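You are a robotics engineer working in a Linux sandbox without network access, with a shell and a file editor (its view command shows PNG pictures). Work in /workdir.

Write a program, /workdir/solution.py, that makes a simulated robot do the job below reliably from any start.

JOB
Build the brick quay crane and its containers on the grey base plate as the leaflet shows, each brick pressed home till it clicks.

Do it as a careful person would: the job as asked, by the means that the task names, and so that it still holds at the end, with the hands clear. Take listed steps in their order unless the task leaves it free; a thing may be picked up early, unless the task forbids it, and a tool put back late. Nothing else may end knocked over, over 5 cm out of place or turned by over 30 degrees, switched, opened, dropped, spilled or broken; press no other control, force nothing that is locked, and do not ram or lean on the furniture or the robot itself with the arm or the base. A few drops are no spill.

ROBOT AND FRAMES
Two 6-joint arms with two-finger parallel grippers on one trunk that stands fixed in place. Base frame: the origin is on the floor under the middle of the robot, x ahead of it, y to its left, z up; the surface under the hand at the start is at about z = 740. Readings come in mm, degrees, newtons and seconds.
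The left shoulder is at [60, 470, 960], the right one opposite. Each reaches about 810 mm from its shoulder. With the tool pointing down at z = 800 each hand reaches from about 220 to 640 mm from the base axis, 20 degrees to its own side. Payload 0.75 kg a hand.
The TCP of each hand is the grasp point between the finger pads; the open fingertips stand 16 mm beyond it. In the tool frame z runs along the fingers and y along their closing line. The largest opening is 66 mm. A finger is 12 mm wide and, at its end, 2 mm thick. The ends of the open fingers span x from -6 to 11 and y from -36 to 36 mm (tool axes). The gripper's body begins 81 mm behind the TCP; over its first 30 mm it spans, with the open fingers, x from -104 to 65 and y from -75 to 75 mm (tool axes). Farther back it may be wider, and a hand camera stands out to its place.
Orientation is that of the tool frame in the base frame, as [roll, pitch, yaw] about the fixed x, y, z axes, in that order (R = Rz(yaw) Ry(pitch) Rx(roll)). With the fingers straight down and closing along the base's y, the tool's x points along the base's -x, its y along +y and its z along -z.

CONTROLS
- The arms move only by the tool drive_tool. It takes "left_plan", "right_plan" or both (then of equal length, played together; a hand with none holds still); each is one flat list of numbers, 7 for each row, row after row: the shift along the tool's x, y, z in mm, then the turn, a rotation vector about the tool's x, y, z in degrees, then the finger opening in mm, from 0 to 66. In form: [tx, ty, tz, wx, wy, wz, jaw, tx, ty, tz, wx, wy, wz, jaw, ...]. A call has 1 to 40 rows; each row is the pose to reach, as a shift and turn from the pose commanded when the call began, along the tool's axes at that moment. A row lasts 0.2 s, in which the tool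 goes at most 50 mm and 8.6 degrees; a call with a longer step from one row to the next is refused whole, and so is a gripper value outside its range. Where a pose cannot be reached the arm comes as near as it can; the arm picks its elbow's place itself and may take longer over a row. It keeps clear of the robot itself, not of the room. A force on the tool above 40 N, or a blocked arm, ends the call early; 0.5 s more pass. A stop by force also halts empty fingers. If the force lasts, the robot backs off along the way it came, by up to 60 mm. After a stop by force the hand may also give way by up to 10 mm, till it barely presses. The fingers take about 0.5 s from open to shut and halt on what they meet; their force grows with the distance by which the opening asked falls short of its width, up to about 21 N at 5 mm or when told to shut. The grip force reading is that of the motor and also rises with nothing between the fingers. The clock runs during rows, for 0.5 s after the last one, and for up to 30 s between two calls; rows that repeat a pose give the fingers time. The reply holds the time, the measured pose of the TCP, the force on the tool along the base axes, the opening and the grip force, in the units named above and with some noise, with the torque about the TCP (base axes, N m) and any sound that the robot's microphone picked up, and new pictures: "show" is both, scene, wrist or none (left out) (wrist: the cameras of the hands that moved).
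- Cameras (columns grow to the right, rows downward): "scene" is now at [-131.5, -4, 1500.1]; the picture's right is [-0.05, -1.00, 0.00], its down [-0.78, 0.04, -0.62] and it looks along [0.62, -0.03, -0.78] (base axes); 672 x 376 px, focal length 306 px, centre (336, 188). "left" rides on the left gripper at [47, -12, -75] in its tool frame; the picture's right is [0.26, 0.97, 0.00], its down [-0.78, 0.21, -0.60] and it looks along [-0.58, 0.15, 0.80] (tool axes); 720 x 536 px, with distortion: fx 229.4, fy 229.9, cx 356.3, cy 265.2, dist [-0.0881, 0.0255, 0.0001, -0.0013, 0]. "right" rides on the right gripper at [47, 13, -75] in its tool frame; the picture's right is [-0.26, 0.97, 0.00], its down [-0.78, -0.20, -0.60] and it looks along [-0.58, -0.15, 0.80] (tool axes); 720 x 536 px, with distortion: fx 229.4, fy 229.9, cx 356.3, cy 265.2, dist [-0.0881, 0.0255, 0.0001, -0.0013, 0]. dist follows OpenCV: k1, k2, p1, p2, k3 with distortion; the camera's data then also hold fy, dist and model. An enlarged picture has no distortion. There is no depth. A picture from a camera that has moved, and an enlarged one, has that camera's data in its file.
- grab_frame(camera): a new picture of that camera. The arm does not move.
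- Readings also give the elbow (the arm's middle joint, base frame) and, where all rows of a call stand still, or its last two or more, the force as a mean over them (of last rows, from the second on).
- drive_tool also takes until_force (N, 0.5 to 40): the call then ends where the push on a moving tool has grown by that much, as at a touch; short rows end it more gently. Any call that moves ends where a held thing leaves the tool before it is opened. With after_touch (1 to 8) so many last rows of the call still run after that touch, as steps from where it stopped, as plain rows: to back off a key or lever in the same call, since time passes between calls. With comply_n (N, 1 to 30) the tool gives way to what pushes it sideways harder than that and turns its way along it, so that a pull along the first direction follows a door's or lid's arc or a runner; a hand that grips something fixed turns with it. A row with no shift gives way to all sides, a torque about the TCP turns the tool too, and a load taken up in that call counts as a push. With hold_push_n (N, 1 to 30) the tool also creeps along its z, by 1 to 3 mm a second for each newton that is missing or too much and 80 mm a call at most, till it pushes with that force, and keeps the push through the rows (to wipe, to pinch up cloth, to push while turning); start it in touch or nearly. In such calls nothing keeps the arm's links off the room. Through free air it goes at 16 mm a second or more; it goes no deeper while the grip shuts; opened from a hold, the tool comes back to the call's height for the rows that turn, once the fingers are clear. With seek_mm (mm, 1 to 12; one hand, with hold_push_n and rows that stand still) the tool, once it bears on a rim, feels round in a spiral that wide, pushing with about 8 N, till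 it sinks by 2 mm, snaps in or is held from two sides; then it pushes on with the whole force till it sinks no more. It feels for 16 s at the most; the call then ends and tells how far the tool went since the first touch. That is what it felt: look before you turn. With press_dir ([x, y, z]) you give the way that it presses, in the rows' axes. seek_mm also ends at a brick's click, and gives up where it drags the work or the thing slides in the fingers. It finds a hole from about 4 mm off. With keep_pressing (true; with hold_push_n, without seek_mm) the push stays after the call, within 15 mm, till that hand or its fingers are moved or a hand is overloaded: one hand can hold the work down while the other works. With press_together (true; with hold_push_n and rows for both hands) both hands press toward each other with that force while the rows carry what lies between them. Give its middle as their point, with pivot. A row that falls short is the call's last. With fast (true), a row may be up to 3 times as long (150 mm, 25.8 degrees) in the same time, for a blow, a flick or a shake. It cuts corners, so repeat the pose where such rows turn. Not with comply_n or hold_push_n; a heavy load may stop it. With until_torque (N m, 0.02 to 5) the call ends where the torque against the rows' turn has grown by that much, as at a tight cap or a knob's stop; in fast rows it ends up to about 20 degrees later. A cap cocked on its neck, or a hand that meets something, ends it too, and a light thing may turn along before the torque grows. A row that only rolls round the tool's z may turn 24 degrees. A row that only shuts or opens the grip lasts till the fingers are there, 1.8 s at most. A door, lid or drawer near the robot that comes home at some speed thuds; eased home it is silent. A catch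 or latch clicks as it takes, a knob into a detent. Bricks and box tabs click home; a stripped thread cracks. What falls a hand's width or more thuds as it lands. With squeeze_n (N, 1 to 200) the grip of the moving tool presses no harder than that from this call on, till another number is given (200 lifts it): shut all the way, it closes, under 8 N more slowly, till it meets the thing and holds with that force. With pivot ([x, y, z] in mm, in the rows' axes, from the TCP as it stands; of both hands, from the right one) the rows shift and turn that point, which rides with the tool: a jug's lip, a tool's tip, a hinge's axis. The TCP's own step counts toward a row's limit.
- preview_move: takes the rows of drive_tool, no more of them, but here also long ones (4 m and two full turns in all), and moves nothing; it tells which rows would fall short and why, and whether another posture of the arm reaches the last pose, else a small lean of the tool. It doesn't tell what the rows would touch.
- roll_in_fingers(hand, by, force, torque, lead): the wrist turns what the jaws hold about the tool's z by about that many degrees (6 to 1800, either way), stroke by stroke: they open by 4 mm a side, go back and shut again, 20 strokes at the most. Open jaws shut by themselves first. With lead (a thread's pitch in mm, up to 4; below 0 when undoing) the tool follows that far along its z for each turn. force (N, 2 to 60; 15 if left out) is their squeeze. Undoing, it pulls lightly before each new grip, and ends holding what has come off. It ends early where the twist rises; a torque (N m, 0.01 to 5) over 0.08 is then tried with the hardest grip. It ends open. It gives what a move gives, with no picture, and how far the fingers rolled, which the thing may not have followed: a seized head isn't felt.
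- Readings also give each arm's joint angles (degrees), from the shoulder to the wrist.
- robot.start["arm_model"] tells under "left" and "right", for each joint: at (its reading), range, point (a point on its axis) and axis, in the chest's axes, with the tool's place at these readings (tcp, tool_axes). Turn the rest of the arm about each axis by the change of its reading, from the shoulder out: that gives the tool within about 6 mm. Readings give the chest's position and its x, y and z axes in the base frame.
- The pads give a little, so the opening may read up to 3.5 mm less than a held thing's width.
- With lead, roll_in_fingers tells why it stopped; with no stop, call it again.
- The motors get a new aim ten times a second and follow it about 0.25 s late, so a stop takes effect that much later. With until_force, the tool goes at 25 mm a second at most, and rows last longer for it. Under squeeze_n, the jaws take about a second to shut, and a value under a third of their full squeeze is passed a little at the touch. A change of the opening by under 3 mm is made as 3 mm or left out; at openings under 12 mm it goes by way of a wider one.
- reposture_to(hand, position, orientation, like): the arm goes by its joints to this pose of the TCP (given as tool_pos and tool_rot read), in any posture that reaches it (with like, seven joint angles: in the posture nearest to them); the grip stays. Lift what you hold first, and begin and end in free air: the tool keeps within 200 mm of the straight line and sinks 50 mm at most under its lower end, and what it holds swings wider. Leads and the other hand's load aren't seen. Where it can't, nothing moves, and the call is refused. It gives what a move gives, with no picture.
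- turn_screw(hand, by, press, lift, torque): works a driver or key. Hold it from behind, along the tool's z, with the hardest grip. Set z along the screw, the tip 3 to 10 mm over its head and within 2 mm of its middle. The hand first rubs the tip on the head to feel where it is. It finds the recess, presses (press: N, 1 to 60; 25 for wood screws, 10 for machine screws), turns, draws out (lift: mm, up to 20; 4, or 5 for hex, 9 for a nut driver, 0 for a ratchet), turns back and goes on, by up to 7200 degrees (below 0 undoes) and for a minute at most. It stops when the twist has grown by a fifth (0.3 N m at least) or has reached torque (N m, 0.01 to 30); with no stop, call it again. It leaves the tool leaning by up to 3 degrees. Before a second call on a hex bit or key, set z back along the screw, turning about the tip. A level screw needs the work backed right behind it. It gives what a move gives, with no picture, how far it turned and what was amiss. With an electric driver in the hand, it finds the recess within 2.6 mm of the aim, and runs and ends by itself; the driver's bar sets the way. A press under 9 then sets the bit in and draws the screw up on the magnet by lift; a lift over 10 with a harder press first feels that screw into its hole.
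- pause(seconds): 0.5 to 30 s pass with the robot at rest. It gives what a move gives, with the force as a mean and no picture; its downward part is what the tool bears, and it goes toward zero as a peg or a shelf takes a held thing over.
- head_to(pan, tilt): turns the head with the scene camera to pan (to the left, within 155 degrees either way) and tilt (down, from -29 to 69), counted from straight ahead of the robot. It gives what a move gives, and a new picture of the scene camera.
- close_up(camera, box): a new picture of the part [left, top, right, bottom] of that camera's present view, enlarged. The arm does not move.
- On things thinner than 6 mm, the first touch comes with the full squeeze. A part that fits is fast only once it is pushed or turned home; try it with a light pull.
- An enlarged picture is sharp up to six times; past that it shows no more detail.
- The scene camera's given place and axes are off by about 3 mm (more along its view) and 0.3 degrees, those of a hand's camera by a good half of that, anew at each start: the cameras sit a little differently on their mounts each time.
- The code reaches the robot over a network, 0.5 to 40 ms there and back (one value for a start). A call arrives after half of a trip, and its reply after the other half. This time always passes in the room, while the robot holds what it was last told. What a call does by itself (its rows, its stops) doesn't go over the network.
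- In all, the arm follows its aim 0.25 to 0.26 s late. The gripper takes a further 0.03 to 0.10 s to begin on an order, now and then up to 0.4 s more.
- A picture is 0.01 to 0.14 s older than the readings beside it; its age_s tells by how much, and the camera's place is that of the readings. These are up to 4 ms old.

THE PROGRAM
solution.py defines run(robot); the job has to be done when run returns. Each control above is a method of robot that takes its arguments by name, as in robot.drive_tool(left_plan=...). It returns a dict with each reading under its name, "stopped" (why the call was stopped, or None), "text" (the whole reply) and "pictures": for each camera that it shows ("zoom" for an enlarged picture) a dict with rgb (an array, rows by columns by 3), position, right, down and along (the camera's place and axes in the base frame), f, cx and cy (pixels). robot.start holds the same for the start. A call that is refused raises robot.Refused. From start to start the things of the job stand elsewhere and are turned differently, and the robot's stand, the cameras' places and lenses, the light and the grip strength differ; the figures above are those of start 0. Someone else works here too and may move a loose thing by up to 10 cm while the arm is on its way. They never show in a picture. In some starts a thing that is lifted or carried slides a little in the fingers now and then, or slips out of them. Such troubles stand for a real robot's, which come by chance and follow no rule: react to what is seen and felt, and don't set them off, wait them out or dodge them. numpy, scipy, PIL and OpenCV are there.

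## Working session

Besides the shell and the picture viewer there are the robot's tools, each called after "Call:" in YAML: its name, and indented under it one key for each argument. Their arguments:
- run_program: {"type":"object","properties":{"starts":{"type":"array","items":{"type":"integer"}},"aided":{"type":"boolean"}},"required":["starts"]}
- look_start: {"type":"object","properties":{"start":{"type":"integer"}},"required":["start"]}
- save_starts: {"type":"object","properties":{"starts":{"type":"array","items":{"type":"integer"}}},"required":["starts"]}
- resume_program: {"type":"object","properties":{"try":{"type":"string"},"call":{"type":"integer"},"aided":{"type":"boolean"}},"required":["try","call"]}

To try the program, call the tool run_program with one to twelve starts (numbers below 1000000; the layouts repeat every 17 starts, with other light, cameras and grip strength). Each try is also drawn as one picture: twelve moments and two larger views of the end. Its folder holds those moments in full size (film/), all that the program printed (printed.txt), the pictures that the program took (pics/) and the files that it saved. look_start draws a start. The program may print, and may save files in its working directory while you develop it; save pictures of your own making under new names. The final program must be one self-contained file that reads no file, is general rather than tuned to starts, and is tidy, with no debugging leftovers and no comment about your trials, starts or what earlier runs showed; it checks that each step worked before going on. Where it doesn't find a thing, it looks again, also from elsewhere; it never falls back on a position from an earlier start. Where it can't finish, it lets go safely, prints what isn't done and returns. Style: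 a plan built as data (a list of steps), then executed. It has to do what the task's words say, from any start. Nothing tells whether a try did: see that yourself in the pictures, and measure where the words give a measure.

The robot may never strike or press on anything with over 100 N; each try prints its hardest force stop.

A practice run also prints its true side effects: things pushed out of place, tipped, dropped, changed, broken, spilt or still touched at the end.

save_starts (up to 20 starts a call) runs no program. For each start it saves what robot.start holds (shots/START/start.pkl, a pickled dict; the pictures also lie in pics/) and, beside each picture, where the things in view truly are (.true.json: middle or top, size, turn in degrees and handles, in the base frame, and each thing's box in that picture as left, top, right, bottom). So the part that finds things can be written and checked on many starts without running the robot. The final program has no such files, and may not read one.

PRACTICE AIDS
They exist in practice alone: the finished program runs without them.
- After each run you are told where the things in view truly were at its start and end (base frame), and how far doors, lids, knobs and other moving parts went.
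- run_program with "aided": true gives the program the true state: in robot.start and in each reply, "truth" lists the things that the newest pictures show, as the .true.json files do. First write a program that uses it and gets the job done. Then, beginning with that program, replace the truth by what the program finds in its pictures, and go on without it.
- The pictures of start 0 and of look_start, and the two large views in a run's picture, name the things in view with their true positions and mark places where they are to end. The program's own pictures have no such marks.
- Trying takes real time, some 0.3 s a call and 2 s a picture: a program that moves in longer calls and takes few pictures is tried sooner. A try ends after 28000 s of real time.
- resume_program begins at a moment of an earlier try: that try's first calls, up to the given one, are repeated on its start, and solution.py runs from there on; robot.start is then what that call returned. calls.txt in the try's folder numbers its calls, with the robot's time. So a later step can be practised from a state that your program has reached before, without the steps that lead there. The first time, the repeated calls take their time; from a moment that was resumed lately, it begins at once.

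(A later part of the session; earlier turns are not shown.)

```bash
cd /workdir && cp -r src src_v23 && ls && wc src/*.py && cat src/00_head.py src/10_geometry.py
```

```text
__pycache__
dev
pics
runs
shots
solution.py
src
src_v21
src_v22
src_v23
start0
   72   477  3146 src/00_head.py
  235  1175  9678 src/10_geometry.py
  184  1267 10086 src/20_fit.py
  269  1678 15014 src/30_survey.py
  248  1409 12596 src/40_arm.py
  180  1175 10186 src/50_hand.py
  204  1498 11398 src/60_planner.py
  385  1987 18711 src/70_builder.py
 1777 10666 90815 total
"""Builds the brick quay crane of the leaflet on the grey base plate.

The head camera finds the base plate and the loose parts.  Either hand builds; a part that it cannot take well is
first moved to a better place on the table.  The hand's camera measures the held part against the studs below it,
by fitting edge models to enlarged pictures, so the arm's own errors drop out.  A part counts as built when it has
clicked.  Units are mm, degrees and newtons; a pose is a 4 x 4 matrix.
"""
from collections import namedtuple
from contextlib import suppress
from functools import cached_property, lru_cache
from itertools import combinations, product

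import cv2
import numpy as np
from scipy.optimize import linear_sum_assignment
from scipy.spatial import ConvexHull
from scipy.spatial.transform import Rotation

# ---------------------------------------------------------------------------------------------- the plan

PITCH, BRICK, PLATE = 16.0, 19.2, 6.4
PLAY = 0.25                                     # a body is this much smaller than its cells, on each side
STUD_HEIGHT, STUD_RADIUS, BORE_RADIUS = 4.0, 4.62, 2.85
SLOPE_LIP = 3.4

Kind = namedtuple("Kind", "colour form length width height")
KINDS = {
    "base plate": Kind("grey", "box", 12, 6, PLATE),
    "red 2x4": Kind("red", "box", 4, 2, BRICK),
    "blue 2x4": Kind("blue", "box", 4, 2, BRICK),
    "green 2x4": Kind("green", "box", 4, 2, BRICK),
    "white 2x3": Kind("white", "box", 3, 2, BRICK),
    "black 2x2": Kind("black", "box", 2, 2, BRICK),
    "yellow 2x2": Kind("yellow", "box", 2, 2, BRICK),
    "blue 2x2": Kind("blue", "box", 2, 2, BRICK),
    "red 2x2": Kind("red", "box", 2, 2, BRICK),
    "clear 2x2": Kind("clear", "box", 2, 2, BRICK),
    "yellow beam": Kind("yellow", "box", 10, 2, PLATE),
    "white roof": Kind("white", "box", 2, 2, PLATE),
    "blue slope": Kind("blue", "slope", 2, 2, BRICK),
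    "black drum": Kind("black", "round", 2, 2, BRICK),
    "black bollard": Kind("black", "round", 1, 1, BRICK),
    "orange lamp": Kind("orange", "round", 1, 1, BRICK),
}

# Columns count from the left and rows from the front of the leaflet's view from above; both name a part's
# first stud.  The level is the height of its foot over the base plate's face.
Step = namedtuple("Step", "panel kind column row level")
BEAM_TOP = 3 * BRICK + PLATE
PLAN = [
    Step(2, "red 2x4", 1, 0, 0),
    Step(2, "blue 2x4", 7, 0, 0),
    Step(2, "black bollard", 11, 4, 0),
    Step(3, "black 2x2", 1, 4, 0),
    Step(3, "black 2x2", 7, 4, 0),
    Step(4, "green 2x4", 2, 0, BRICK),
    Step(4, "white 2x3", 7, 0, BRICK),
    Step(5, "yellow 2x2", 1, 4, BRICK),
    Step(5, "yellow 2x2", 7, 4, BRICK),
    Step(6, "yellow 2x2", 1, 4, 2 * BRICK),
    Step(6, "yellow 2x2", 7, 4, 2 * BRICK),
    Step(7, "yellow beam", 1, 4, 3 * BRICK),
    Step(8, "blue 2x2", 1, 4, BEAM_TOP),
    Step(8, "red 2x2", 4, 4, BEAM_TOP),
    Step(8, "clear 2x2", 7, 4, BEAM_TOP),
    Step(9, "white roof", 7, 4, BEAM_TOP + BRICK),
    Step(9, "blue slope", 1, 4, BEAM_TOP + BRICK),
    Step(10, "black drum", 4, 4, BEAM_TOP + BRICK),
    Step(10, "orange lamp", 7, 4, BEAM_TOP + BRICK + PLATE),
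]


# ---------------------------------------------------------------------------------------------- poses

def pose(position=(0, 0, 0), rotation=np.eye(3)):
    matrix = np.eye(4)
    matrix[:3, :3], matrix[:3, 3] = rotation, position
    return matrix


def turn(x=0.0, y=0.0, z=0.0):
    """The rotation matrix of a rotation vector."""
    return Rotation.from_rotvec([x, y, z], degrees=True).as_matrix()


def rotvec(matrix):
    return Rotation.from_matrix(matrix[:3, :3]).as_rotvec(degrees=True)


def inverse(matrix):
    rotation = matrix[:3, :3].T
    return pose(-rotation @ matrix[:3, 3], rotation)


def apply(matrix, points):
    return np.asarray(points, float) @ matrix[:3, :3].T + matrix[:3, 3]


def raised(matrix, height):
    return pose([0, 0, height]) @ matrix


def offset_of(matrix):
    """A pose as six numbers: its shift and its rotation vector."""
    return np.r_[matrix[:3, 3], rotvec(matrix)]


def offset(x=0.0, y=0.0, z=0.0, rx=0.0, ry=0.0, rz=0.0):
    return pose([x, y, z], turn(rx, ry, rz))


def yaw_of(matrix):
    return np.degrees(np.arctan2(matrix[1, 0], matrix[0, 0]))


def tilt_of(matrix):
    return np.degrees(np.arccos(np.clip(matrix[2, 2], -1, 1)))


def norm(vectors):
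    return np.linalg.norm(vectors, axis=-1)


def ring(count):
    """Level unit vectors, evenly round."""
    angles = np.arange(count) * 2 * np.pi / count
    return np.c_[np.cos(angles), np.sin(angles), np.zeros(count)]


# ---------------------------------------------------------------------------------------------- shapes

UP = np.array([0.0, 0.0, 1.0])


class Shape:
    """A rigid body made of convex blocks and upright cylinders, with points along its edges.

    A row of `edges` holds a point, the edge's direction there and, on a stud's rim, the normal of the wall.
    """

    def __init__(self):
        self.blocks, self.cylinders, self.barrels, self.hulls = [], [], [], []
        self.edges = np.zeros((0, 9))

    @property
    def length(self):
        return np.ptp(self.hulls[0][:, 0])

    def add_edge(self, points, directions, walls=(0, 0, 0)):
        columns = np.broadcast_arrays(points, directions, walls)
        self.edges = np.vstack([self.edges, np.hstack(columns)])

    def add_block(self, corners):
        corners = np.array(corners, float)
        faces = np.unique(ConvexHull(corners).equations.round(6), axis=0)
        self.blocks.append(faces)
        self.hulls.append(corners)
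        on_face = np.abs(corners @ faces[:, :3].T + faces[:, 3]) < 1e-3
        for i, j in combinations(range(len(corners)), 2):
            if (on_face[i] & on_face[j]).sum() == 2:
                span = corners[j] - corners[i]
                shares = np.linspace(0, 1, int(norm(span) / 1.6) + 2)[1:-1, None]
                self.add_edge(corners[i] + shares * span, span / norm(span))

    def add_barrel(self, foot, radius, height):
        self.cylinders.append([*foot, radius, height])
        self.barrels.append((foot, radius, height))
        out = ring(int(radius * 5))
        self.hulls.append(np.vstack([foot + radius * out, foot + radius * out + height * UP]))
        for level in (0, height):
            self.add_edge(foot + radius * out + level * UP, np.cross(UP, out))

    def add_stud(self, foot):
        self.cylinders.append([*foot, STUD_RADIUS, STUD_HEIGHT])
        for radius, count, side in ((STUD_RADIUS, 16, 1), (BORE_RADIUS, 12, -1)):
            out = ring(count)
            self.add_edge(foot + radius * out + STUD_HEIGHT * UP, np.cross(UP, out), side * out)

    def add_part(self, name, foot):
        kind = KINDS[name]
        x, y = half_size(name) - PLAY
        if kind.form == "round":
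            self.add_barrel(foot, x, kind.height)
        else:
            section = [(-x, 0), (x, 0), (x, kind.height)]
            section += [(0, kind.height), (-x, SLOPE_LIP)] if kind.form == "slope" else [(-x, kind.height)]
            self.add_block([foot + (along, across, up) for along, up in section for across in (-y, y)])
        for column, row in product(range(kind.form == "slope", kind.length), range(kind.width)):
            self.add_stud(foot + np.r_[(np.array([column, row]) + 0.5) * PITCH - half_size(name), kind.height])

    def edges_from(self, eye):
        """The edges, together with the outlines that round bodies show to this eye."""
        rows = [self.edges]
        for foot, radius, height in self.barrels:
            towards = (eye - foot) * (1, 1, 0)
            angle = np.degrees(np.arccos(min(1.0, radius / norm(towards))))
            for side, level in product((-1, 1), np.arange(1, height - 0.5, 1.2)):
                point = foot + turn(z=side * angle) @ towards * radius / norm(towards) + level * UP
                rows.append([np.r_[point, UP, 0, 0, 0]])
        return np.vstack(rows)

    def hides(self, eye, points, margin=-0.02):
        """Which of the points the body, grown by the margin, hides from the eye."""
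        rays = points - eye
        hidden = np.zeros(len(points), bool)
        for faces in self.blocks:
            rate = rays @ faces[:, :3].T + 1e-12
            crossing = (margin - faces[:, :3] @ eye - faces[:, 3]) / rate
            enters, leaves = np.where(rate < 0, crossing, 0).max(1), np.where(rate > 0, crossing, 1).min(1)
            hidden |= enters < leaves
        if self.cylinders:
            x, y, z, radius, height = np.array(self.cylinders, np.float32).T
            offset, flat = np.array([x - eye[0], y - eye[1]], np.float32), rays[:, :2].astype(np.float32)
            square = (flat ** 2).sum(1, keepdims=True) + 1e-6
            nearest = flat @ offset / square
            spread = nearest ** 2 - ((offset ** 2).sum(0) - (radius + margin) ** 2) / square
            ray, hit = np.nonzero(spread > 0)
            nearest, spread = nearest[ray, hit], np.sqrt(spread[ray, hit])
            levels = (np.array([z[hit] - margin, z[hit] + height[hit] + margin]) - eye[2]) / (rays[ray, 2] + 1e-9)
            enters, leaves = np.maximum(nearest - spread, levels.min(0)), np.minimum(nearest + spread, levels.max(0))
            hidden[ray[enters < np.minimum(leaves, 1)]] = True
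        return hidden


def half_size(name):
    return np.array([KINDS[name].length, KINDS[name].width]) * PITCH / 2


def is_flat(name):
    return KINDS[name].height == PLATE


def is_narrow(name):
    """Whether a part is too small for a picture to tell its distance and its turn."""
    return KINDS[name].width == 1


def symmetry(name):
    """The least turn about the upright that leaves a part looking the same; any will do for a round single stud."""
    kind = KINDS[name]
    return 360 if kind.form == "slope" else 180 if kind.length > kind.width else 90 if kind.length > 1 else 15


def seat_of(step):
    """Where the middle of a step's foot belongs, in the frame of the base plate's foot."""
    corner = np.array([step.column, step.row]) * PITCH - half_size("base plate")
    return np.r_[corner + half_size(step.kind), PLATE + step.level]


def cells_of(step):
    kind = KINDS[step.kind]
    return set(product(range(step.column, step.column + kind.length), range(step.row, step.row + kind.width)))


def studs_under(step):
    """The studs that hold a step's part, in the frame of its foot."""
    below = [cells_of(other) for other in PLAN if abs(other.level + KINDS[other.kind].height - step.level) < 0.1]
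    cells = np.array(sorted(cells_of(step) & set().union(*below) if below else cells_of(step)))
    return np.c_[(cells - (step.column, step.row) + 0.5) * PITCH - half_size(step.kind), np.zeros(len(cells))]


@lru_cache(maxsize=None)
def shape_of(name, built=()):
    """A part with its foot at the origin; the base plate comes with the steps that are built on it."""
    shape = Shape()
    shape.add_part(name, np.zeros(3))
    for step in built:
        shape.add_part(step.kind, seat_of(step))
    return shape


# Cuts through a finger, in the tool frame: z, least x, greatest x, thickness.
FINGER_CUTS = ((16, -1.9, 8.25, 1.5), (-14, -12.7, 13.5, 17.3), (-31, -18.8, 16.5, 27), (-52, -26, 30, 27),
               (-70, -22, 25, 25))
PAD_X, TIP_Z = 3.1, 16.0
RECESS = 0.103                                  # how steeply a finger's inner face draws back from its tip
TIP = np.array([PAD_X, 0.0, TIP_Z])
BODY_POINTS = np.array([
    *product((-22, 18), np.linspace(-76, 76, 7), (-72, -96)),               # the fingers' rail
    *product((-38, 0, 30), (-30, 0, 30), (-92, -145, -200)),                # the motor and the wrist
    *product((-110, -85, -60), (-26, 0, 26), (-93, -133)),                  # the bracket
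    *product((38, 68), (-28, 0, 28), (-67, -92)),                           # the camera
])


@lru_cache(maxsize=None)
def finger_shape(gap, cuts=FINGER_CUTS):
    """The two fingers in the tool frame."""
    shape = Shape()
    for side, pair in product((-1, 1), zip(cuts, cuts[1:])):
        shape.add_block([(x, side * (gap / 2 + y), z) for z, *xs, thick in pair for x in xs
                         for y in (RECESS * (TIP_Z - z), thick)])
    shape.edges = shape.edges[shape.edges[:, 2] > cuts[-1][0] + 1]
    return shape


@lru_cache(maxsize=None)
def hand_points(gap, margin):
    """Points on the fingers and the gripper's body, grown sideways by the margin."""
    points = []
    for z in (16, 11, 5, -2, -14, -31, -52):
        low, high, thick = (np.interp(z, *np.array(FINGER_CUTS)[::-1, [0, k]].T) for k in (1, 2, 3))
        points += [(x, side * (gap / 2 + y), z) for x in (low - margin, PAD_X, high + margin)
                   for side in (-1, 1) for y in (0, thick + margin)]
    return np.vstack([points, BODY_POINTS + 1.5 * margin * np.sign(BODY_POINTS) * (1, 1, 0)])
```

```bash
cd /workdir && cat src/20_fit.py src/30_survey.py
```

```text
# ---------------------------------------------------------------------------------------------- edge fitting

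TONES = np.array([[0.3, 0.59, 0.11], [0.4, -0.335, -0.065], [-0.135, -0.265, 0.4]])     # brightness and two tints


def least_score(name):
    """What a fit scores at the least if the thing is there.  Black and clear parts show fewer of their edges."""
    return 0.33 if KINDS[name].colour in ("black", "clear") else 0.41


class Picture:
    """An undistorted picture and the pose that its camera was read at."""

    def __init__(self, data):
        self.f, self.centre = data["f"], np.array([data["cx"], data["cy"]])
        axes = Rotation.from_matrix(np.transpose([data["right"], data["down"], data["along"]]))
        self.pose = pose(data["position"], axes.as_matrix())
        self.rgb = np.ascontiguousarray(data["rgb"], np.uint8)
        if data.get("dist") is not None:
            lens = np.array([[self.f, 0, data["cx"]], [0, data["fy"], data["cy"]], [0, 0, 1]])
            plain = np.array([[self.f, 0, data["cx"]], [0, self.f, data["cy"]], [0, 0, 1]])
            self.rgb = cv2.undistort(self.rgb, lens, np.array(data["dist"], float), None, plain)
        self.size = np.array(self.rgb.shape[1::-1])
        self.tone = cv2.transform(cv2.GaussianBlur(self.rgb.astype(np.float32), (0, 0), 0.7), TONES)
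        self.level = cv2.GaussianBlur(self.tone[..., 0], (0, 0), 4) + 25

    def project(self, points):
        """Pixels of points that are given in the camera's frame."""
        return points[..., :2] / np.maximum(points[..., 2:], 1.0) * self.f + self.centre

    def shows(self, pixels, border=3):
        return ((pixels >= border) & (pixels <= self.size - 1 - border)).all(-1)

    @cached_property
    def edge_maps(self):
        """For eight directions, at half size: how surely an edge runs across that direction near each pixel."""
        across, down = (cv2.Sobel(self.tone, -1, *order) / (8 * self.level[..., None]) for order in ((1, 0), (0, 1)))
        xx, xy, yy = (across ** 2).sum(2), (across * down).sum(2), (down ** 2).sum(2)
        maps = []
        for x, y, _ in ring(16)[:8]:
            power = np.maximum((x * x - y * y) * (xx - yy) + 4 * x * y * xy, 0)
            sure = cv2.dilate((power / (xx + yy + 0.025 ** 2)).astype(np.float32) ** 2, np.ones((3, 3)))
            maps.append(cv2.GaussianBlur(sure, (0, 0), 1.0)[::2, ::2])
        return np.array(maps)


def sample(image, pixels):
    """The image's values at a two-dimensional array of pixels."""
    return cv2.remap(image, pixels.astype(np.float32), None, cv2.INTER_LINEAR, borderMode=cv2.BORDER_REPLICATE)


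def visible_edges(picture, shape, seen_at, screens=()):
    """The edge points that the picture shows.  All poses, those of the (shape, pose) screens too, are the camera's."""
    eye = inverse(seen_at)[:3, 3]
    edges = shape.edges_from(eye)
    points = apply(seen_at, edges[:, :3])
    keep = picture.shows(picture.project(points), 5) & (points[:, 2] > 10)
    for screen, at in screens:
        keep[keep] = ~screen.hides(inverse(at)[:3, 3], apply(inverse(at), points[keep]), margin=1.0)
    edges = edges[keep]
    return edges[~shape.hides(eye, edges[:, :3])]


def edge_profiles(picture, edges, seen_at, reach):
    """Each edge point's pixel and normal, and the picture's contrast along that normal, in half pixels."""
    points = apply(seen_at, edges[:, :3])
    pixels = picture.project(points)
    along = picture.project(points + 0.1 * edges[:, 3:6] @ seen_at[:3, :3].T) - pixels
    along /= norm(along)[:, None] + 1e-9
    normals = along[:, ::-1] * (-1, 1)
    offsets = np.arange(-reach - 1, reach + 1.25, 0.5)
    line = pixels[:, None] + offsets[:, None] * normals[:, None]
    tones = sum(sample(picture.tone, line + aside * along[:, None]) for aside in (-1.2, 0, 1.2)) / 3
    change = (tones[:, 2:] - tones[:, :-2]) / sample(picture.level, pixels[:, None])[..., None]
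    contrast = norm(change)
    # A stud's wall is darker than its top, so there the contrast has a sign.
    walls = edges[:, 6:] @ seen_at[:3, :3].T
    faces_us = (walls * points).sum(1) < 0
    sign = np.sign(((picture.project(points + 0.1 * walls) - pixels) * normals).sum(1))
    contrast[faces_us] = np.maximum(-sign[:, None] * change[..., 0], 0)[faces_us]
    return pixels, normals, offsets[1:-1], contrast


def edge_peaks(offsets, contrast):
    """Where each profile has its peaks, and how much each counts (0 where there is none)."""
    before, here, after = contrast[:, :-2], contrast[:, 1:-1], contrast[:, 2:]
    places = offsets[1:-1] + 0.25 * np.clip((after - before) / np.maximum(2 * here - before - after, 1e-6), -1, 1)
    return places, np.where((here >= before) & (here > after), here ** 2 / (here ** 2 + 0.025 ** 2), 0)


class Fit(namedtuple("Fit", "pose score count doubt", defaults=[None])):
    @property
    def worth(self):
        """For choosing among fits that show more or less of a thing."""
        return (self.score - 0.3) * self.count


def fit_shape(picture, shape, guess, screens=(), widths=(4, 2.5, 1.5, 1), slack=(20, 20, 20, 10, 10, 10)):
    """Moves the shape, from a guess in the camera's frame, until its edges lie on those of the picture.

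    The widths are those of the search, in pixels, round by round.  The slack tells how far the guess may be off,
    along and about the shape's own axes.  The score is the share of the visible edge that was found.
    """
    seen_at, moved, score, edges = guess, np.zeros(6), 0.0, ()
    stiffness = 1 / np.square(slack)
    for width in widths:
        edges = visible_edges(picture, shape, seen_at, screens)
        if len(edges) < 20:
            return Fit(seen_at, 0.0, len(edges))
        pixels, normals, offsets, contrast = edge_profiles(picture, edges, seen_at, np.ceil(2.2 * width))
        places, worth = edge_peaks(offsets, contrast)
        rows = np.arange(len(edges))
        for spread in width * np.array([1, 1, 0.85, 0.7, 0.6]):
            points = apply(seen_at, edges[:, :3])
            misses = places - ((picture.project(points) - pixels) * normals).sum(1)[:, None]
            weights = worth * np.exp(-0.5 * (misses / spread) ** 2)
            best = weights.argmax(1)
            miss, weight = misses[rows, best], weights[rows, best]
            pull = np.c_[normals, -(normals * points[:, :2]).sum(1) / points[:, 2]] * picture.f / points[:, 2:]
            pull = pull @ seen_at[:3, :3]
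            slopes = np.c_[pull, np.radians(np.cross(edges[:, :3], pull))]
            weighted = slopes.T * weight / (2 * spread) ** 2
            doubt = np.linalg.inv(weighted @ slopes + np.diag(stiffness))
            step = doubt @ (weighted @ miss - stiffness * moved)
            seen_at, moved, score = seen_at @ pose(step[:3], turn(*step[3:])), moved + step, weight.mean()
    return Fit(seen_at, score, len(edges), doubt)


def counted_off(picture, shape, fit, screens):
    """Studs look alike, so a fit may be off by whole studs.  This moves it on by one for as long as it gains."""
    rivals = [fit_shape(picture, shape, fit.pose @ pose(PITCH * way), screens, (1.5, 1), (1, 1, 0.2, 0.1, 0.1, 0.5))
              for way in (np.zeros(3), *ring(4))]
    best = max(rivals, key=lambda rival: rival.worth)
    return counted_off(picture, shape, best, screens) if best.worth > 1.03 * max(rivals[0].worth, 0) + 8 else fit


def edge_template(picture, shape, guess, screens):
    """A few hundred of the visible edge points, in the camera's frame, and the edge map that each belongs to."""
    edges = visible_edges(picture, shape, guess, screens)
    edges = edges[::len(edges) // 400 * 2 + 1]
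    points = apply(guess, edges[:, :3])
    along = picture.project(points + 0.1 * edges[:, 3:6] @ guess[:3, :3].T) - picture.project(points)
    return points, np.round(np.arctan2(along[:, 0], -along[:, 1]) * 8 / np.pi).astype(int) % 8


def best_peaks(scores, keep):
    peaks = np.argwhere(scores == cv2.dilate(scores, np.ones((7, 7))))
    return peaks[np.argsort(-scores[tuple(peaks.T)])[:keep]]


def search_far(picture, shape, guesses, reach, keep):
    """Slides each guess over the picture by up to `reach` pixels; gives the best places as fits."""
    half = int(reach / 2) + 1
    maps = np.pad(picture.edge_maps, ((0, 0), (half, half + 1), (half, half + 1)))
    windows = np.lib.stride_tricks.sliding_window_view(maps, (2 * half + 1,) * 2, axis=(1, 2))
    found = []
    for guess in guesses:
        points, directions = edge_template(picture, shape, guess, ())
        if len(points) >= 20:
            columns, rows = np.round(picture.project(points) / 2).astype(int).T
            scores = windows[directions, rows, columns].mean(0)
            for peak in best_peaks(scores, keep):
                shift = (peak[::-1] - half) * 2 * np.median(points[:, 2]) / picture.f
                found.append(Fit(pose([*shift, 0]) @ guess, scores[tuple(peak)], len(points)))
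    return sorted(found, key=lambda fit: -fit.score)[:keep]


def search_near(picture, shape, guesses, reach, screens, keep, axes=(0, 1)):
    """Slides each guess along two of its own axes by up to `reach` mm, in true perspective."""
    step = max(2.5 * guesses[0][2, 3] / picture.f, reach / 25)
    steps = np.arange(-(reach // step), reach // step + 1) * step
    shifts = np.float32(np.stack(np.meshgrid(steps, steps), -1) @ np.eye(3)[list(axes)])
    maps, found = np.pad(picture.edge_maps, ((0, 0), (1, 1), (1, 1)), constant_values=0.25), []
    for guess in guesses:
        points, directions = edge_template(picture, shape, guess, screens)
        if len(points) >= 20:
            pixels = picture.project(np.float32(points) + np.float32(shifts @ guess[:3, :3].T)[:, :, None])
            cells = np.clip(np.int32(pixels / 2 + 1.5), 0, np.array(maps.shape[:0:-1]) - 1)
            scores = maps[directions, cells[..., 1], cells[..., 0]].mean(-1)
            for peak in map(tuple, best_peaks(scores, keep)):
                found.append(Fit(guess @ pose(shifts[peak]), scores[peak], len(points)))
    return sorted(found, key=lambda fit: -fit.score)[:keep]


# ---------------------------------------------------------------------------------------------- finding the parts

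TABLE = 740.0
SURVEY_FOCUS = 1300.0

# Colours are told by how they differ from the table's: the logarithms of green, red / green and blue / green.
COLOURS = {
    "table": (0, 0, 0), "shade": (-0.5, 0.05, -0.02), "grey": (-0.2, 0.1, -0.06), "white": (0.2, 0.13, -0.12),
    "black": (-1.25, 0.07, -0.04), "clear": (-1.13, 0, 0.28), "blue": (-0.75, -0.27, 0.5),
    "green": (-0.4, -0.7, -0.6), "red": (-1.1, 1.2, -0.12), "orange": (-0.65, 0.85, -0.75), "yellow": (-0.25, 0.44, -1.1),
}
FAMILIES = [("grey", "white"), ("black", "clear", "blue"), ("green",), ("red", "orange", "yellow")]


def stitch(wide, tiles):
    """One large picture from close-ups of a wide one, each brought to the wide one's exposure."""
    size = (wide.size * (2.92, 1.95)).astype(int)
    rgb = np.zeros((size[1], size[0], 3), np.uint8)

    def laid_out(picture, image):
        scale = SURVEY_FOCUS / picture.f
        return cv2.warpAffine(image, np.c_[np.eye(2) * scale, size / 2 - scale * picture.centre], tuple(size))

    reference = laid_out(wide, wide.rgb)
    for tile in tiles:
        inside = laid_out(tile, np.full(tile.rgb.shape[:2], 255, np.uint8)) == 255
        values = laid_out(tile, tile.rgb)[inside]
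        gain = np.median((reference[inside][::20] + 1.0) / (values[::20] + 1.0), axis=0)
        rgb[inside] = np.clip(values * gain, 0, 255)
    right, down, along, position = wide.pose[:3].T
    return Picture(dict(rgb=rgb, f=SURVEY_FOCUS, cx=size[0] / 2, cy=size[1] / 2,
                        right=right, down=down, along=along, position=position))


def disc(radius):
    return cv2.getStructuringElement(cv2.MORPH_ELLIPSE, (2 * radius + 1,) * 2)


def largest_patch(mask):
    _, patches, sizes, _ = cv2.connectedComponentsWithStats(np.uint8(mask), connectivity=4)
    return patches == 1 + sizes[1:, cv2.CC_STAT_AREA].argmax()


def colour_distance(shades, colour):
    return norm((shades - np.float32(COLOURS[colour])) * np.float32((0.5, 1, 1)))


def on_level(camera, directions, height):
    """Where rays of a camera, given in its own frame, meet a level plane."""
    directions = directions @ camera[:3, :3].T
    return camera[:3, 3] + directions * (height - camera[2, 3]) / directions[..., 2:]


def standing(matrix, height=TABLE):
    """The nearest pose that is upright at this height."""
    return offset(*matrix[:2, 3], height, rz=yaw_of(matrix))


def looks_as_large(name, area, leeway):
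    length, width = 2 * half_size(name)
    return 0.5 / leeway < area / (0.8 * length * width + 0.35 * (length + width) * KINDS[name].height) < 2 * leeway


Part = namedtuple("Part", "name pose")


class Survey:
    """The head's view of the table: where it is bare, and what lies on it."""

    def __init__(self, picture):
        self.picture = picture
        smooth = cv2.GaussianBlur(picture.tone, (0, 0), 1.0)
        change = np.hypot(*(norm(cv2.Sobel(smooth, -1, *order)) for order in ((1, 0), (0, 1)))) / (8 * picture.level)
        self.bare = largest_patch(cv2.dilate(change, np.ones((5, 5))) < 0.022)
        self.top = cv2.fillConvexPoly(np.uint8(self.bare), cv2.convexHull(cv2.findNonZero(np.uint8(self.bare))), 1) > 0
        self.open = self.top & ~self.bare       # what lies on the table and is not yet accounted for
        logs = np.log(cv2.GaussianBlur(np.float32(picture.rgb), (0, 0), 1.5) + 10)
        logs = cv2.transform(logs, np.array([[0, 1, 0], [1, -1, 0], [0, -1, 1.0]]))
        weights = np.float32(self.bare[::8, ::8])
        table = cv2.GaussianBlur(logs[::8, ::8] * weights[..., None], (0, 0), 12)
        table /= cv2.GaussianBlur(weights, (0, 0), 12)[..., None] + 1e-9
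        self.shades = logs - cv2.resize(table, tuple(picture.size))
        self.colours = np.argmin([colour_distance(self.shades, colour) for colour in COLOURS], axis=0)
        self.colours[self.bare] = 0
        self.table = self.coloured(["table", "shade"]) & (cv2.distanceTransform(np.uint8(~self.bare), cv2.DIST_L2, 3) < 50)
        self.solid = cv2.morphologyEx(np.uint8((change > 0.045) | ~self.table), cv2.MORPH_CLOSE, disc(7))
        soft = cv2.dilate(change, disc(4)) < 0.06
        self.deep_shade = largest_patch(soft & self.coloured(["table", "shade", "grey", "black"]))
        self.by_table = cv2.dilate(cv2.erode(np.uint8(self.table), disc(2)), disc(11))

    def pixels_of(self, points):
        return self.picture.project(apply(inverse(self.picture.pose), points))

    def surroundings(self, corners, margin=12):
        """The pixels in and round a convex body's outline, as an index, and how far outside it each one lies."""
        pixels = self.pixels_of(corners)
        low, high = np.clip(np.int32([pixels.min(0) - margin, pixels.max(0) + margin]), 0, self.picture.size - 1)
        rows, columns = np.mgrid[low[1]:high[1] + 1, low[0]:high[0] + 1].reshape(2, -1)
        sides = ConvexHull(pixels).equations
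        return (rows, columns), (np.c_[columns, rows] @ sides[:, :2].T + sides[:, 2]).max(1)

    def set_aside(self, shape, at):
        """Leaves a thing that was found out of all further searches."""
        for hull in shape.hulls:
            pixels, outside = self.surroundings(apply(at, np.vstack([hull, hull + STUD_HEIGHT * UP])))
            self.open[pixels] &= outside > 3

    def coloured(self, colours):
        return np.isin(self.colours, [list(COLOURS).index(colour) for colour in colours])

    def lumps(self, radius):
        """Things of any colour, parted at necks that are narrower than a disc of this radius."""
        return cv2.morphologyEx(self.solid * self.open, cv2.MORPH_OPEN, disc(radius)) > 0

    def patches(self, masks):
        """The masks' patches by the table: the ray through each one's middle, and its area in square mm."""
        found = []
        for mask in masks:
            mask = cv2.morphologyEx(cv2.medianBlur(np.uint8(mask & self.open), 7), cv2.MORPH_OPEN, disc(5))
            for border in cv2.findContours(mask, cv2.RETR_LIST, cv2.CHAIN_APPROX_NONE)[0]:
                moments = cv2.moments(border)
                if moments["m00"] > 100 and self.by_table[border[:, 0, 1], border[:, 0, 0]].mean() > 0.6:
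                    middle = np.array([moments["m10"], moments["m01"]]) / moments["m00"]
                    ray = np.r_[(middle - self.picture.centre) / self.picture.f, 1]
                    depth = norm(on_level(self.picture.pose, ray, TABLE) - self.picture.pose[:3, 3]) / norm(ray)
                    area = moments["m00"] * (depth / self.picture.f) ** 2
                    if all(norm(ray - other) * depth > 5 or abs(area / size - 1) > 0.4 for other, size in found):
                        found.append((ray, area))
        return found

    def fit(self, shape, finds):
        """The best fit of an upright shape on the table near what a search has found."""
        camera, fits = self.picture.pose, [Fit(pose(), 0.0, 0)]
        for found in finds:
            at = pose(on_level(camera, found.pose[:3, 3], TABLE), (camera @ found.pose)[:3, :3])
            fit = fit_shape(self.picture, shape, inverse(camera) @ at, (), (2, 1.2, 1), (20, 20, 0.3, 0.3, 0.3, 10))
            fits.append(fit._replace(pose=standing(camera @ fit.pose)))
        return max(fits, key=lambda fit: fit.score)

    def match(self, name, ray, leeway, built=()):
        kind, shape, camera = KINDS[name], shape_of(name, built), self.picture.pose
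        foot = on_level(camera, ray, TABLE + kind.height / 2) - kind.height / 2 * UP
        yaws = np.arange(0, 360 if built else symmetry(name), 18 / kind.length)
        guesses, reach = [inverse(camera) @ offset(*foot, rz=yaw) for yaw in yaws], (6 + 5 * kind.length) * leeway ** 0.5
        return self.fit(shape, search_far(self.picture, shape, guesses, reach, 2 + kind.length // 2))

    def likeness(self, name, fit):
        """A fit's score, less what speaks against it in the colours within and round its outline."""
        corners = apply(fit.pose, shape_of(name).hulls[0])
        if not self.picture.shows(self.pixels_of(corners)).all():
            return 0.0
        pixels, outside = self.surroundings(corners)
        colour = KINDS[name].colour
        shade = np.median(self.shades[pixels][outside < -1], axis=0)
        excess = colour_distance(shade, colour) - min(colour_distance(shade, kind.colour) for kind in KINDS.values() if kind.colour != 'grey')
        around = self.colours[pixels][(outside > 5) & (outside < 10)]
        spill, clutter = np.mean(around == list(COLOURS).index(colour)), np.mean(around > 1)
        return fit.score - excess - spill / 2 - max(0.0, clutter - 0.4) - self.bare[pixels][outside < -1].mean()

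    def find_plate(self, built, last):
        """The base plate with these steps built on it.  It is first looked for round where it last was."""
        shape, fits = shape_of("base plate", built), []
        if last is not None:
            guesses = [inverse(self.picture.pose) @ standing(last) @ offset(x, y, rz=yaw)
                       for x, y, yaw in product((-80, 0, 80), (-80, 0, 80), either_way(6, 2))]
            fits.append(self.fit(shape, search_near(self.picture, shape, guesses, 45, (), 4)))
        if not fits or fits[0].score < least_score("base plate") + 0.1:
            patches, leeway = self.patches([self.coloured(FAMILIES[0]), self.lumps(30)]), 2 if built else 1
            fits += [self.match("base plate", ray, leeway, built) for ray, area in patches
                     if looks_as_large("base plate", area, leeway)]
        best = max(fits, key=lambda fit: fit.worth, default=None)
        if best is None or best.score < least_score("base plate"):
            return None
        self.set_aside(shape, best.pose)
        return best.pose

    def find_parts(self, names, leeway=1):
        """Those of the named parts that are seen standing on the table; a second, wider search follows the first."""
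        sites = []
        for ray, area in self.patches([*map(self.coloured, FAMILIES), self.lumps(9), self.lumps(17)]):
            fits, site = {}, {}
            for name in set(names):
                if looks_as_large(name, area, leeway):
                    body = KINDS[name][1:]
                    fit = fits[body] = fits.get(body) or self.match(name, ray, leeway)
                    site[name] = fit._replace(score=self.likeness(name, fit))
            if site:
                sites.append(site)
        places, distinct = [], []
        for site in sorted(sites, key=lambda site: -max(fit.score for fit in site.values())):
            place = max(site.values(), key=lambda fit: fit.score).pose[:3, 3]
            if all(norm(place - other) > 20 for other in places):
                places.append(place)
                distinct.append(site)
        scores = np.array([[site[name].score if name in site else -1 for site in distinct] + [0.3] * len(names)
                           for name in names])
        chosen = linear_sum_assignment(scores, maximize=True)[1]
        found = [Part(name, distinct[k][name].pose) for name, k in zip(names, chosen) if k < len(distinct)]
        for part in found:
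            self.set_aside(shape_of(part.name), part.pose)
        missing = [name for name, k in zip(names, chosen) if k >= len(distinct)]
        return found + (self.find_parts(missing, 4) if missing and leeway == 1 else [])

    def hidden_parts(self, names, found, known):
        """Parts that were known before and are not found now, where something else than the table shows."""
        hidden = []
        for part in known:
            alike = [other for other in found + hidden if other.name == part.name]
            pixels, outside = self.surroundings(apply(part.pose, shape_of(part.name).hulls[0]))
            if (len(alike) < names.count(part.name) and all(norm((other.pose - part.pose)[:3, 3]) > 25 for other in alike)
                    and np.sum(self.table[pixels][outside < 0]) <= 0.6 * np.sum(outside < 0)):
                hidden.append(part)
                self.set_aside(shape_of(part.name), part.pose)
        return hidden

    def ground(self):
        """A map of all else that stands on the table.  One view tells no heights, so things count as steep hills."""
        x, y = np.mgrid[:MAP_SIZE[0], :MAP_SIZE[1]] * CELL + MAP_CORNER[:, None, None]
        pixels = np.float32(self.pixels_of(np.dstack([x, y, np.full_like(x, TABLE)])))
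        free = cv2.morphologyEx(np.uint8(self.top & (self.table | self.deep_shade | ~self.open)), cv2.MORPH_CLOSE, disc(4))
        free = largest_patch(cv2.morphologyEx(free, cv2.MORPH_OPEN, disc(6)))
        before = ~np.maximum.accumulate(free[::-1], axis=0)[::-1] & free.any(0)      # below the table's front edge
        tall = ~np.maximum.accumulate(free, axis=0)                                   # no table shows behind it
        free, before, tall = (cv2.remap(np.uint8(mask), pixels, None, cv2.INTER_NEAREST) for mask in (free, before, tall))
        taken = np.uint8((free + before == 0) & (x > x[free > 0].min()))
        inward = CELL * cv2.distanceTransform(taken, cv2.DIST_L2, 5)
        rims = 65 * cv2.dilate(np.float32((inward > 25) & (tall == 0)), disc(int(28 / CELL)))
        ramps = 2.1 * CELL * np.cumsum(np.maximum.accumulate(cv2.dilate(tall, disc(2)), axis=0), axis=0)
        heights = np.max([np.minimum(2.1 * inward, 200), rims, np.minimum(ramps, 280)], axis=0)
        return Ground(np.float32(heights), free > 0)


CELL, MAP_CORNER, MAP_SIZE = 2.0, np.array([100.0, -850.0]), (450, 850)


class Ground:
    """Heights over the table, cell by cell, and the cells where the table is known to be."""

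    def __init__(self, heights, table):
        self.heights, self.table = heights, table

    @staticmethod
    def cells(points):
        cells = np.clip(np.int32((points[..., :2] - MAP_CORNER) / CELL + 0.5), 0, np.array(MAP_SIZE) - 1)
        return cells[..., 0], cells[..., 1]

    def with_parts(self, parts):
        heights = self.heights.copy()
        for part in sorted(parts, key=lambda part: part.pose[2, 3]):
            corners = apply(part.pose, shape_of(part.name).hulls[0])
            outline = cv2.convexHull(np.int32(np.c_[self.cells(corners)[::-1]]))
            cv2.fillConvexPoly(heights, outline, corners[:, 2].max() + STUD_HEIGHT - TABLE)
        return Ground(heights, self.table)

    def grown(self, margin):
        heights = cv2.dilate(self.heights, disc(int(margin / CELL)))
        return Ground(heights + np.float32(margin), self.table)

    def depth(self, points):
        """How deep each set of points lies in what stands on the table."""
        heights = self.heights[self.cells(points)]
        return norm(np.clip(TABLE + heights - points[..., 2], 0, 40) * (heights > 0))

    @cached_property
    def room(self):
        """The distance from each cell to the nearest that is not bare table."""
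        return CELL * cv2.distanceTransform(np.uint8(self.table & (self.heights == 0)), cv2.DIST_L2, 5)
```

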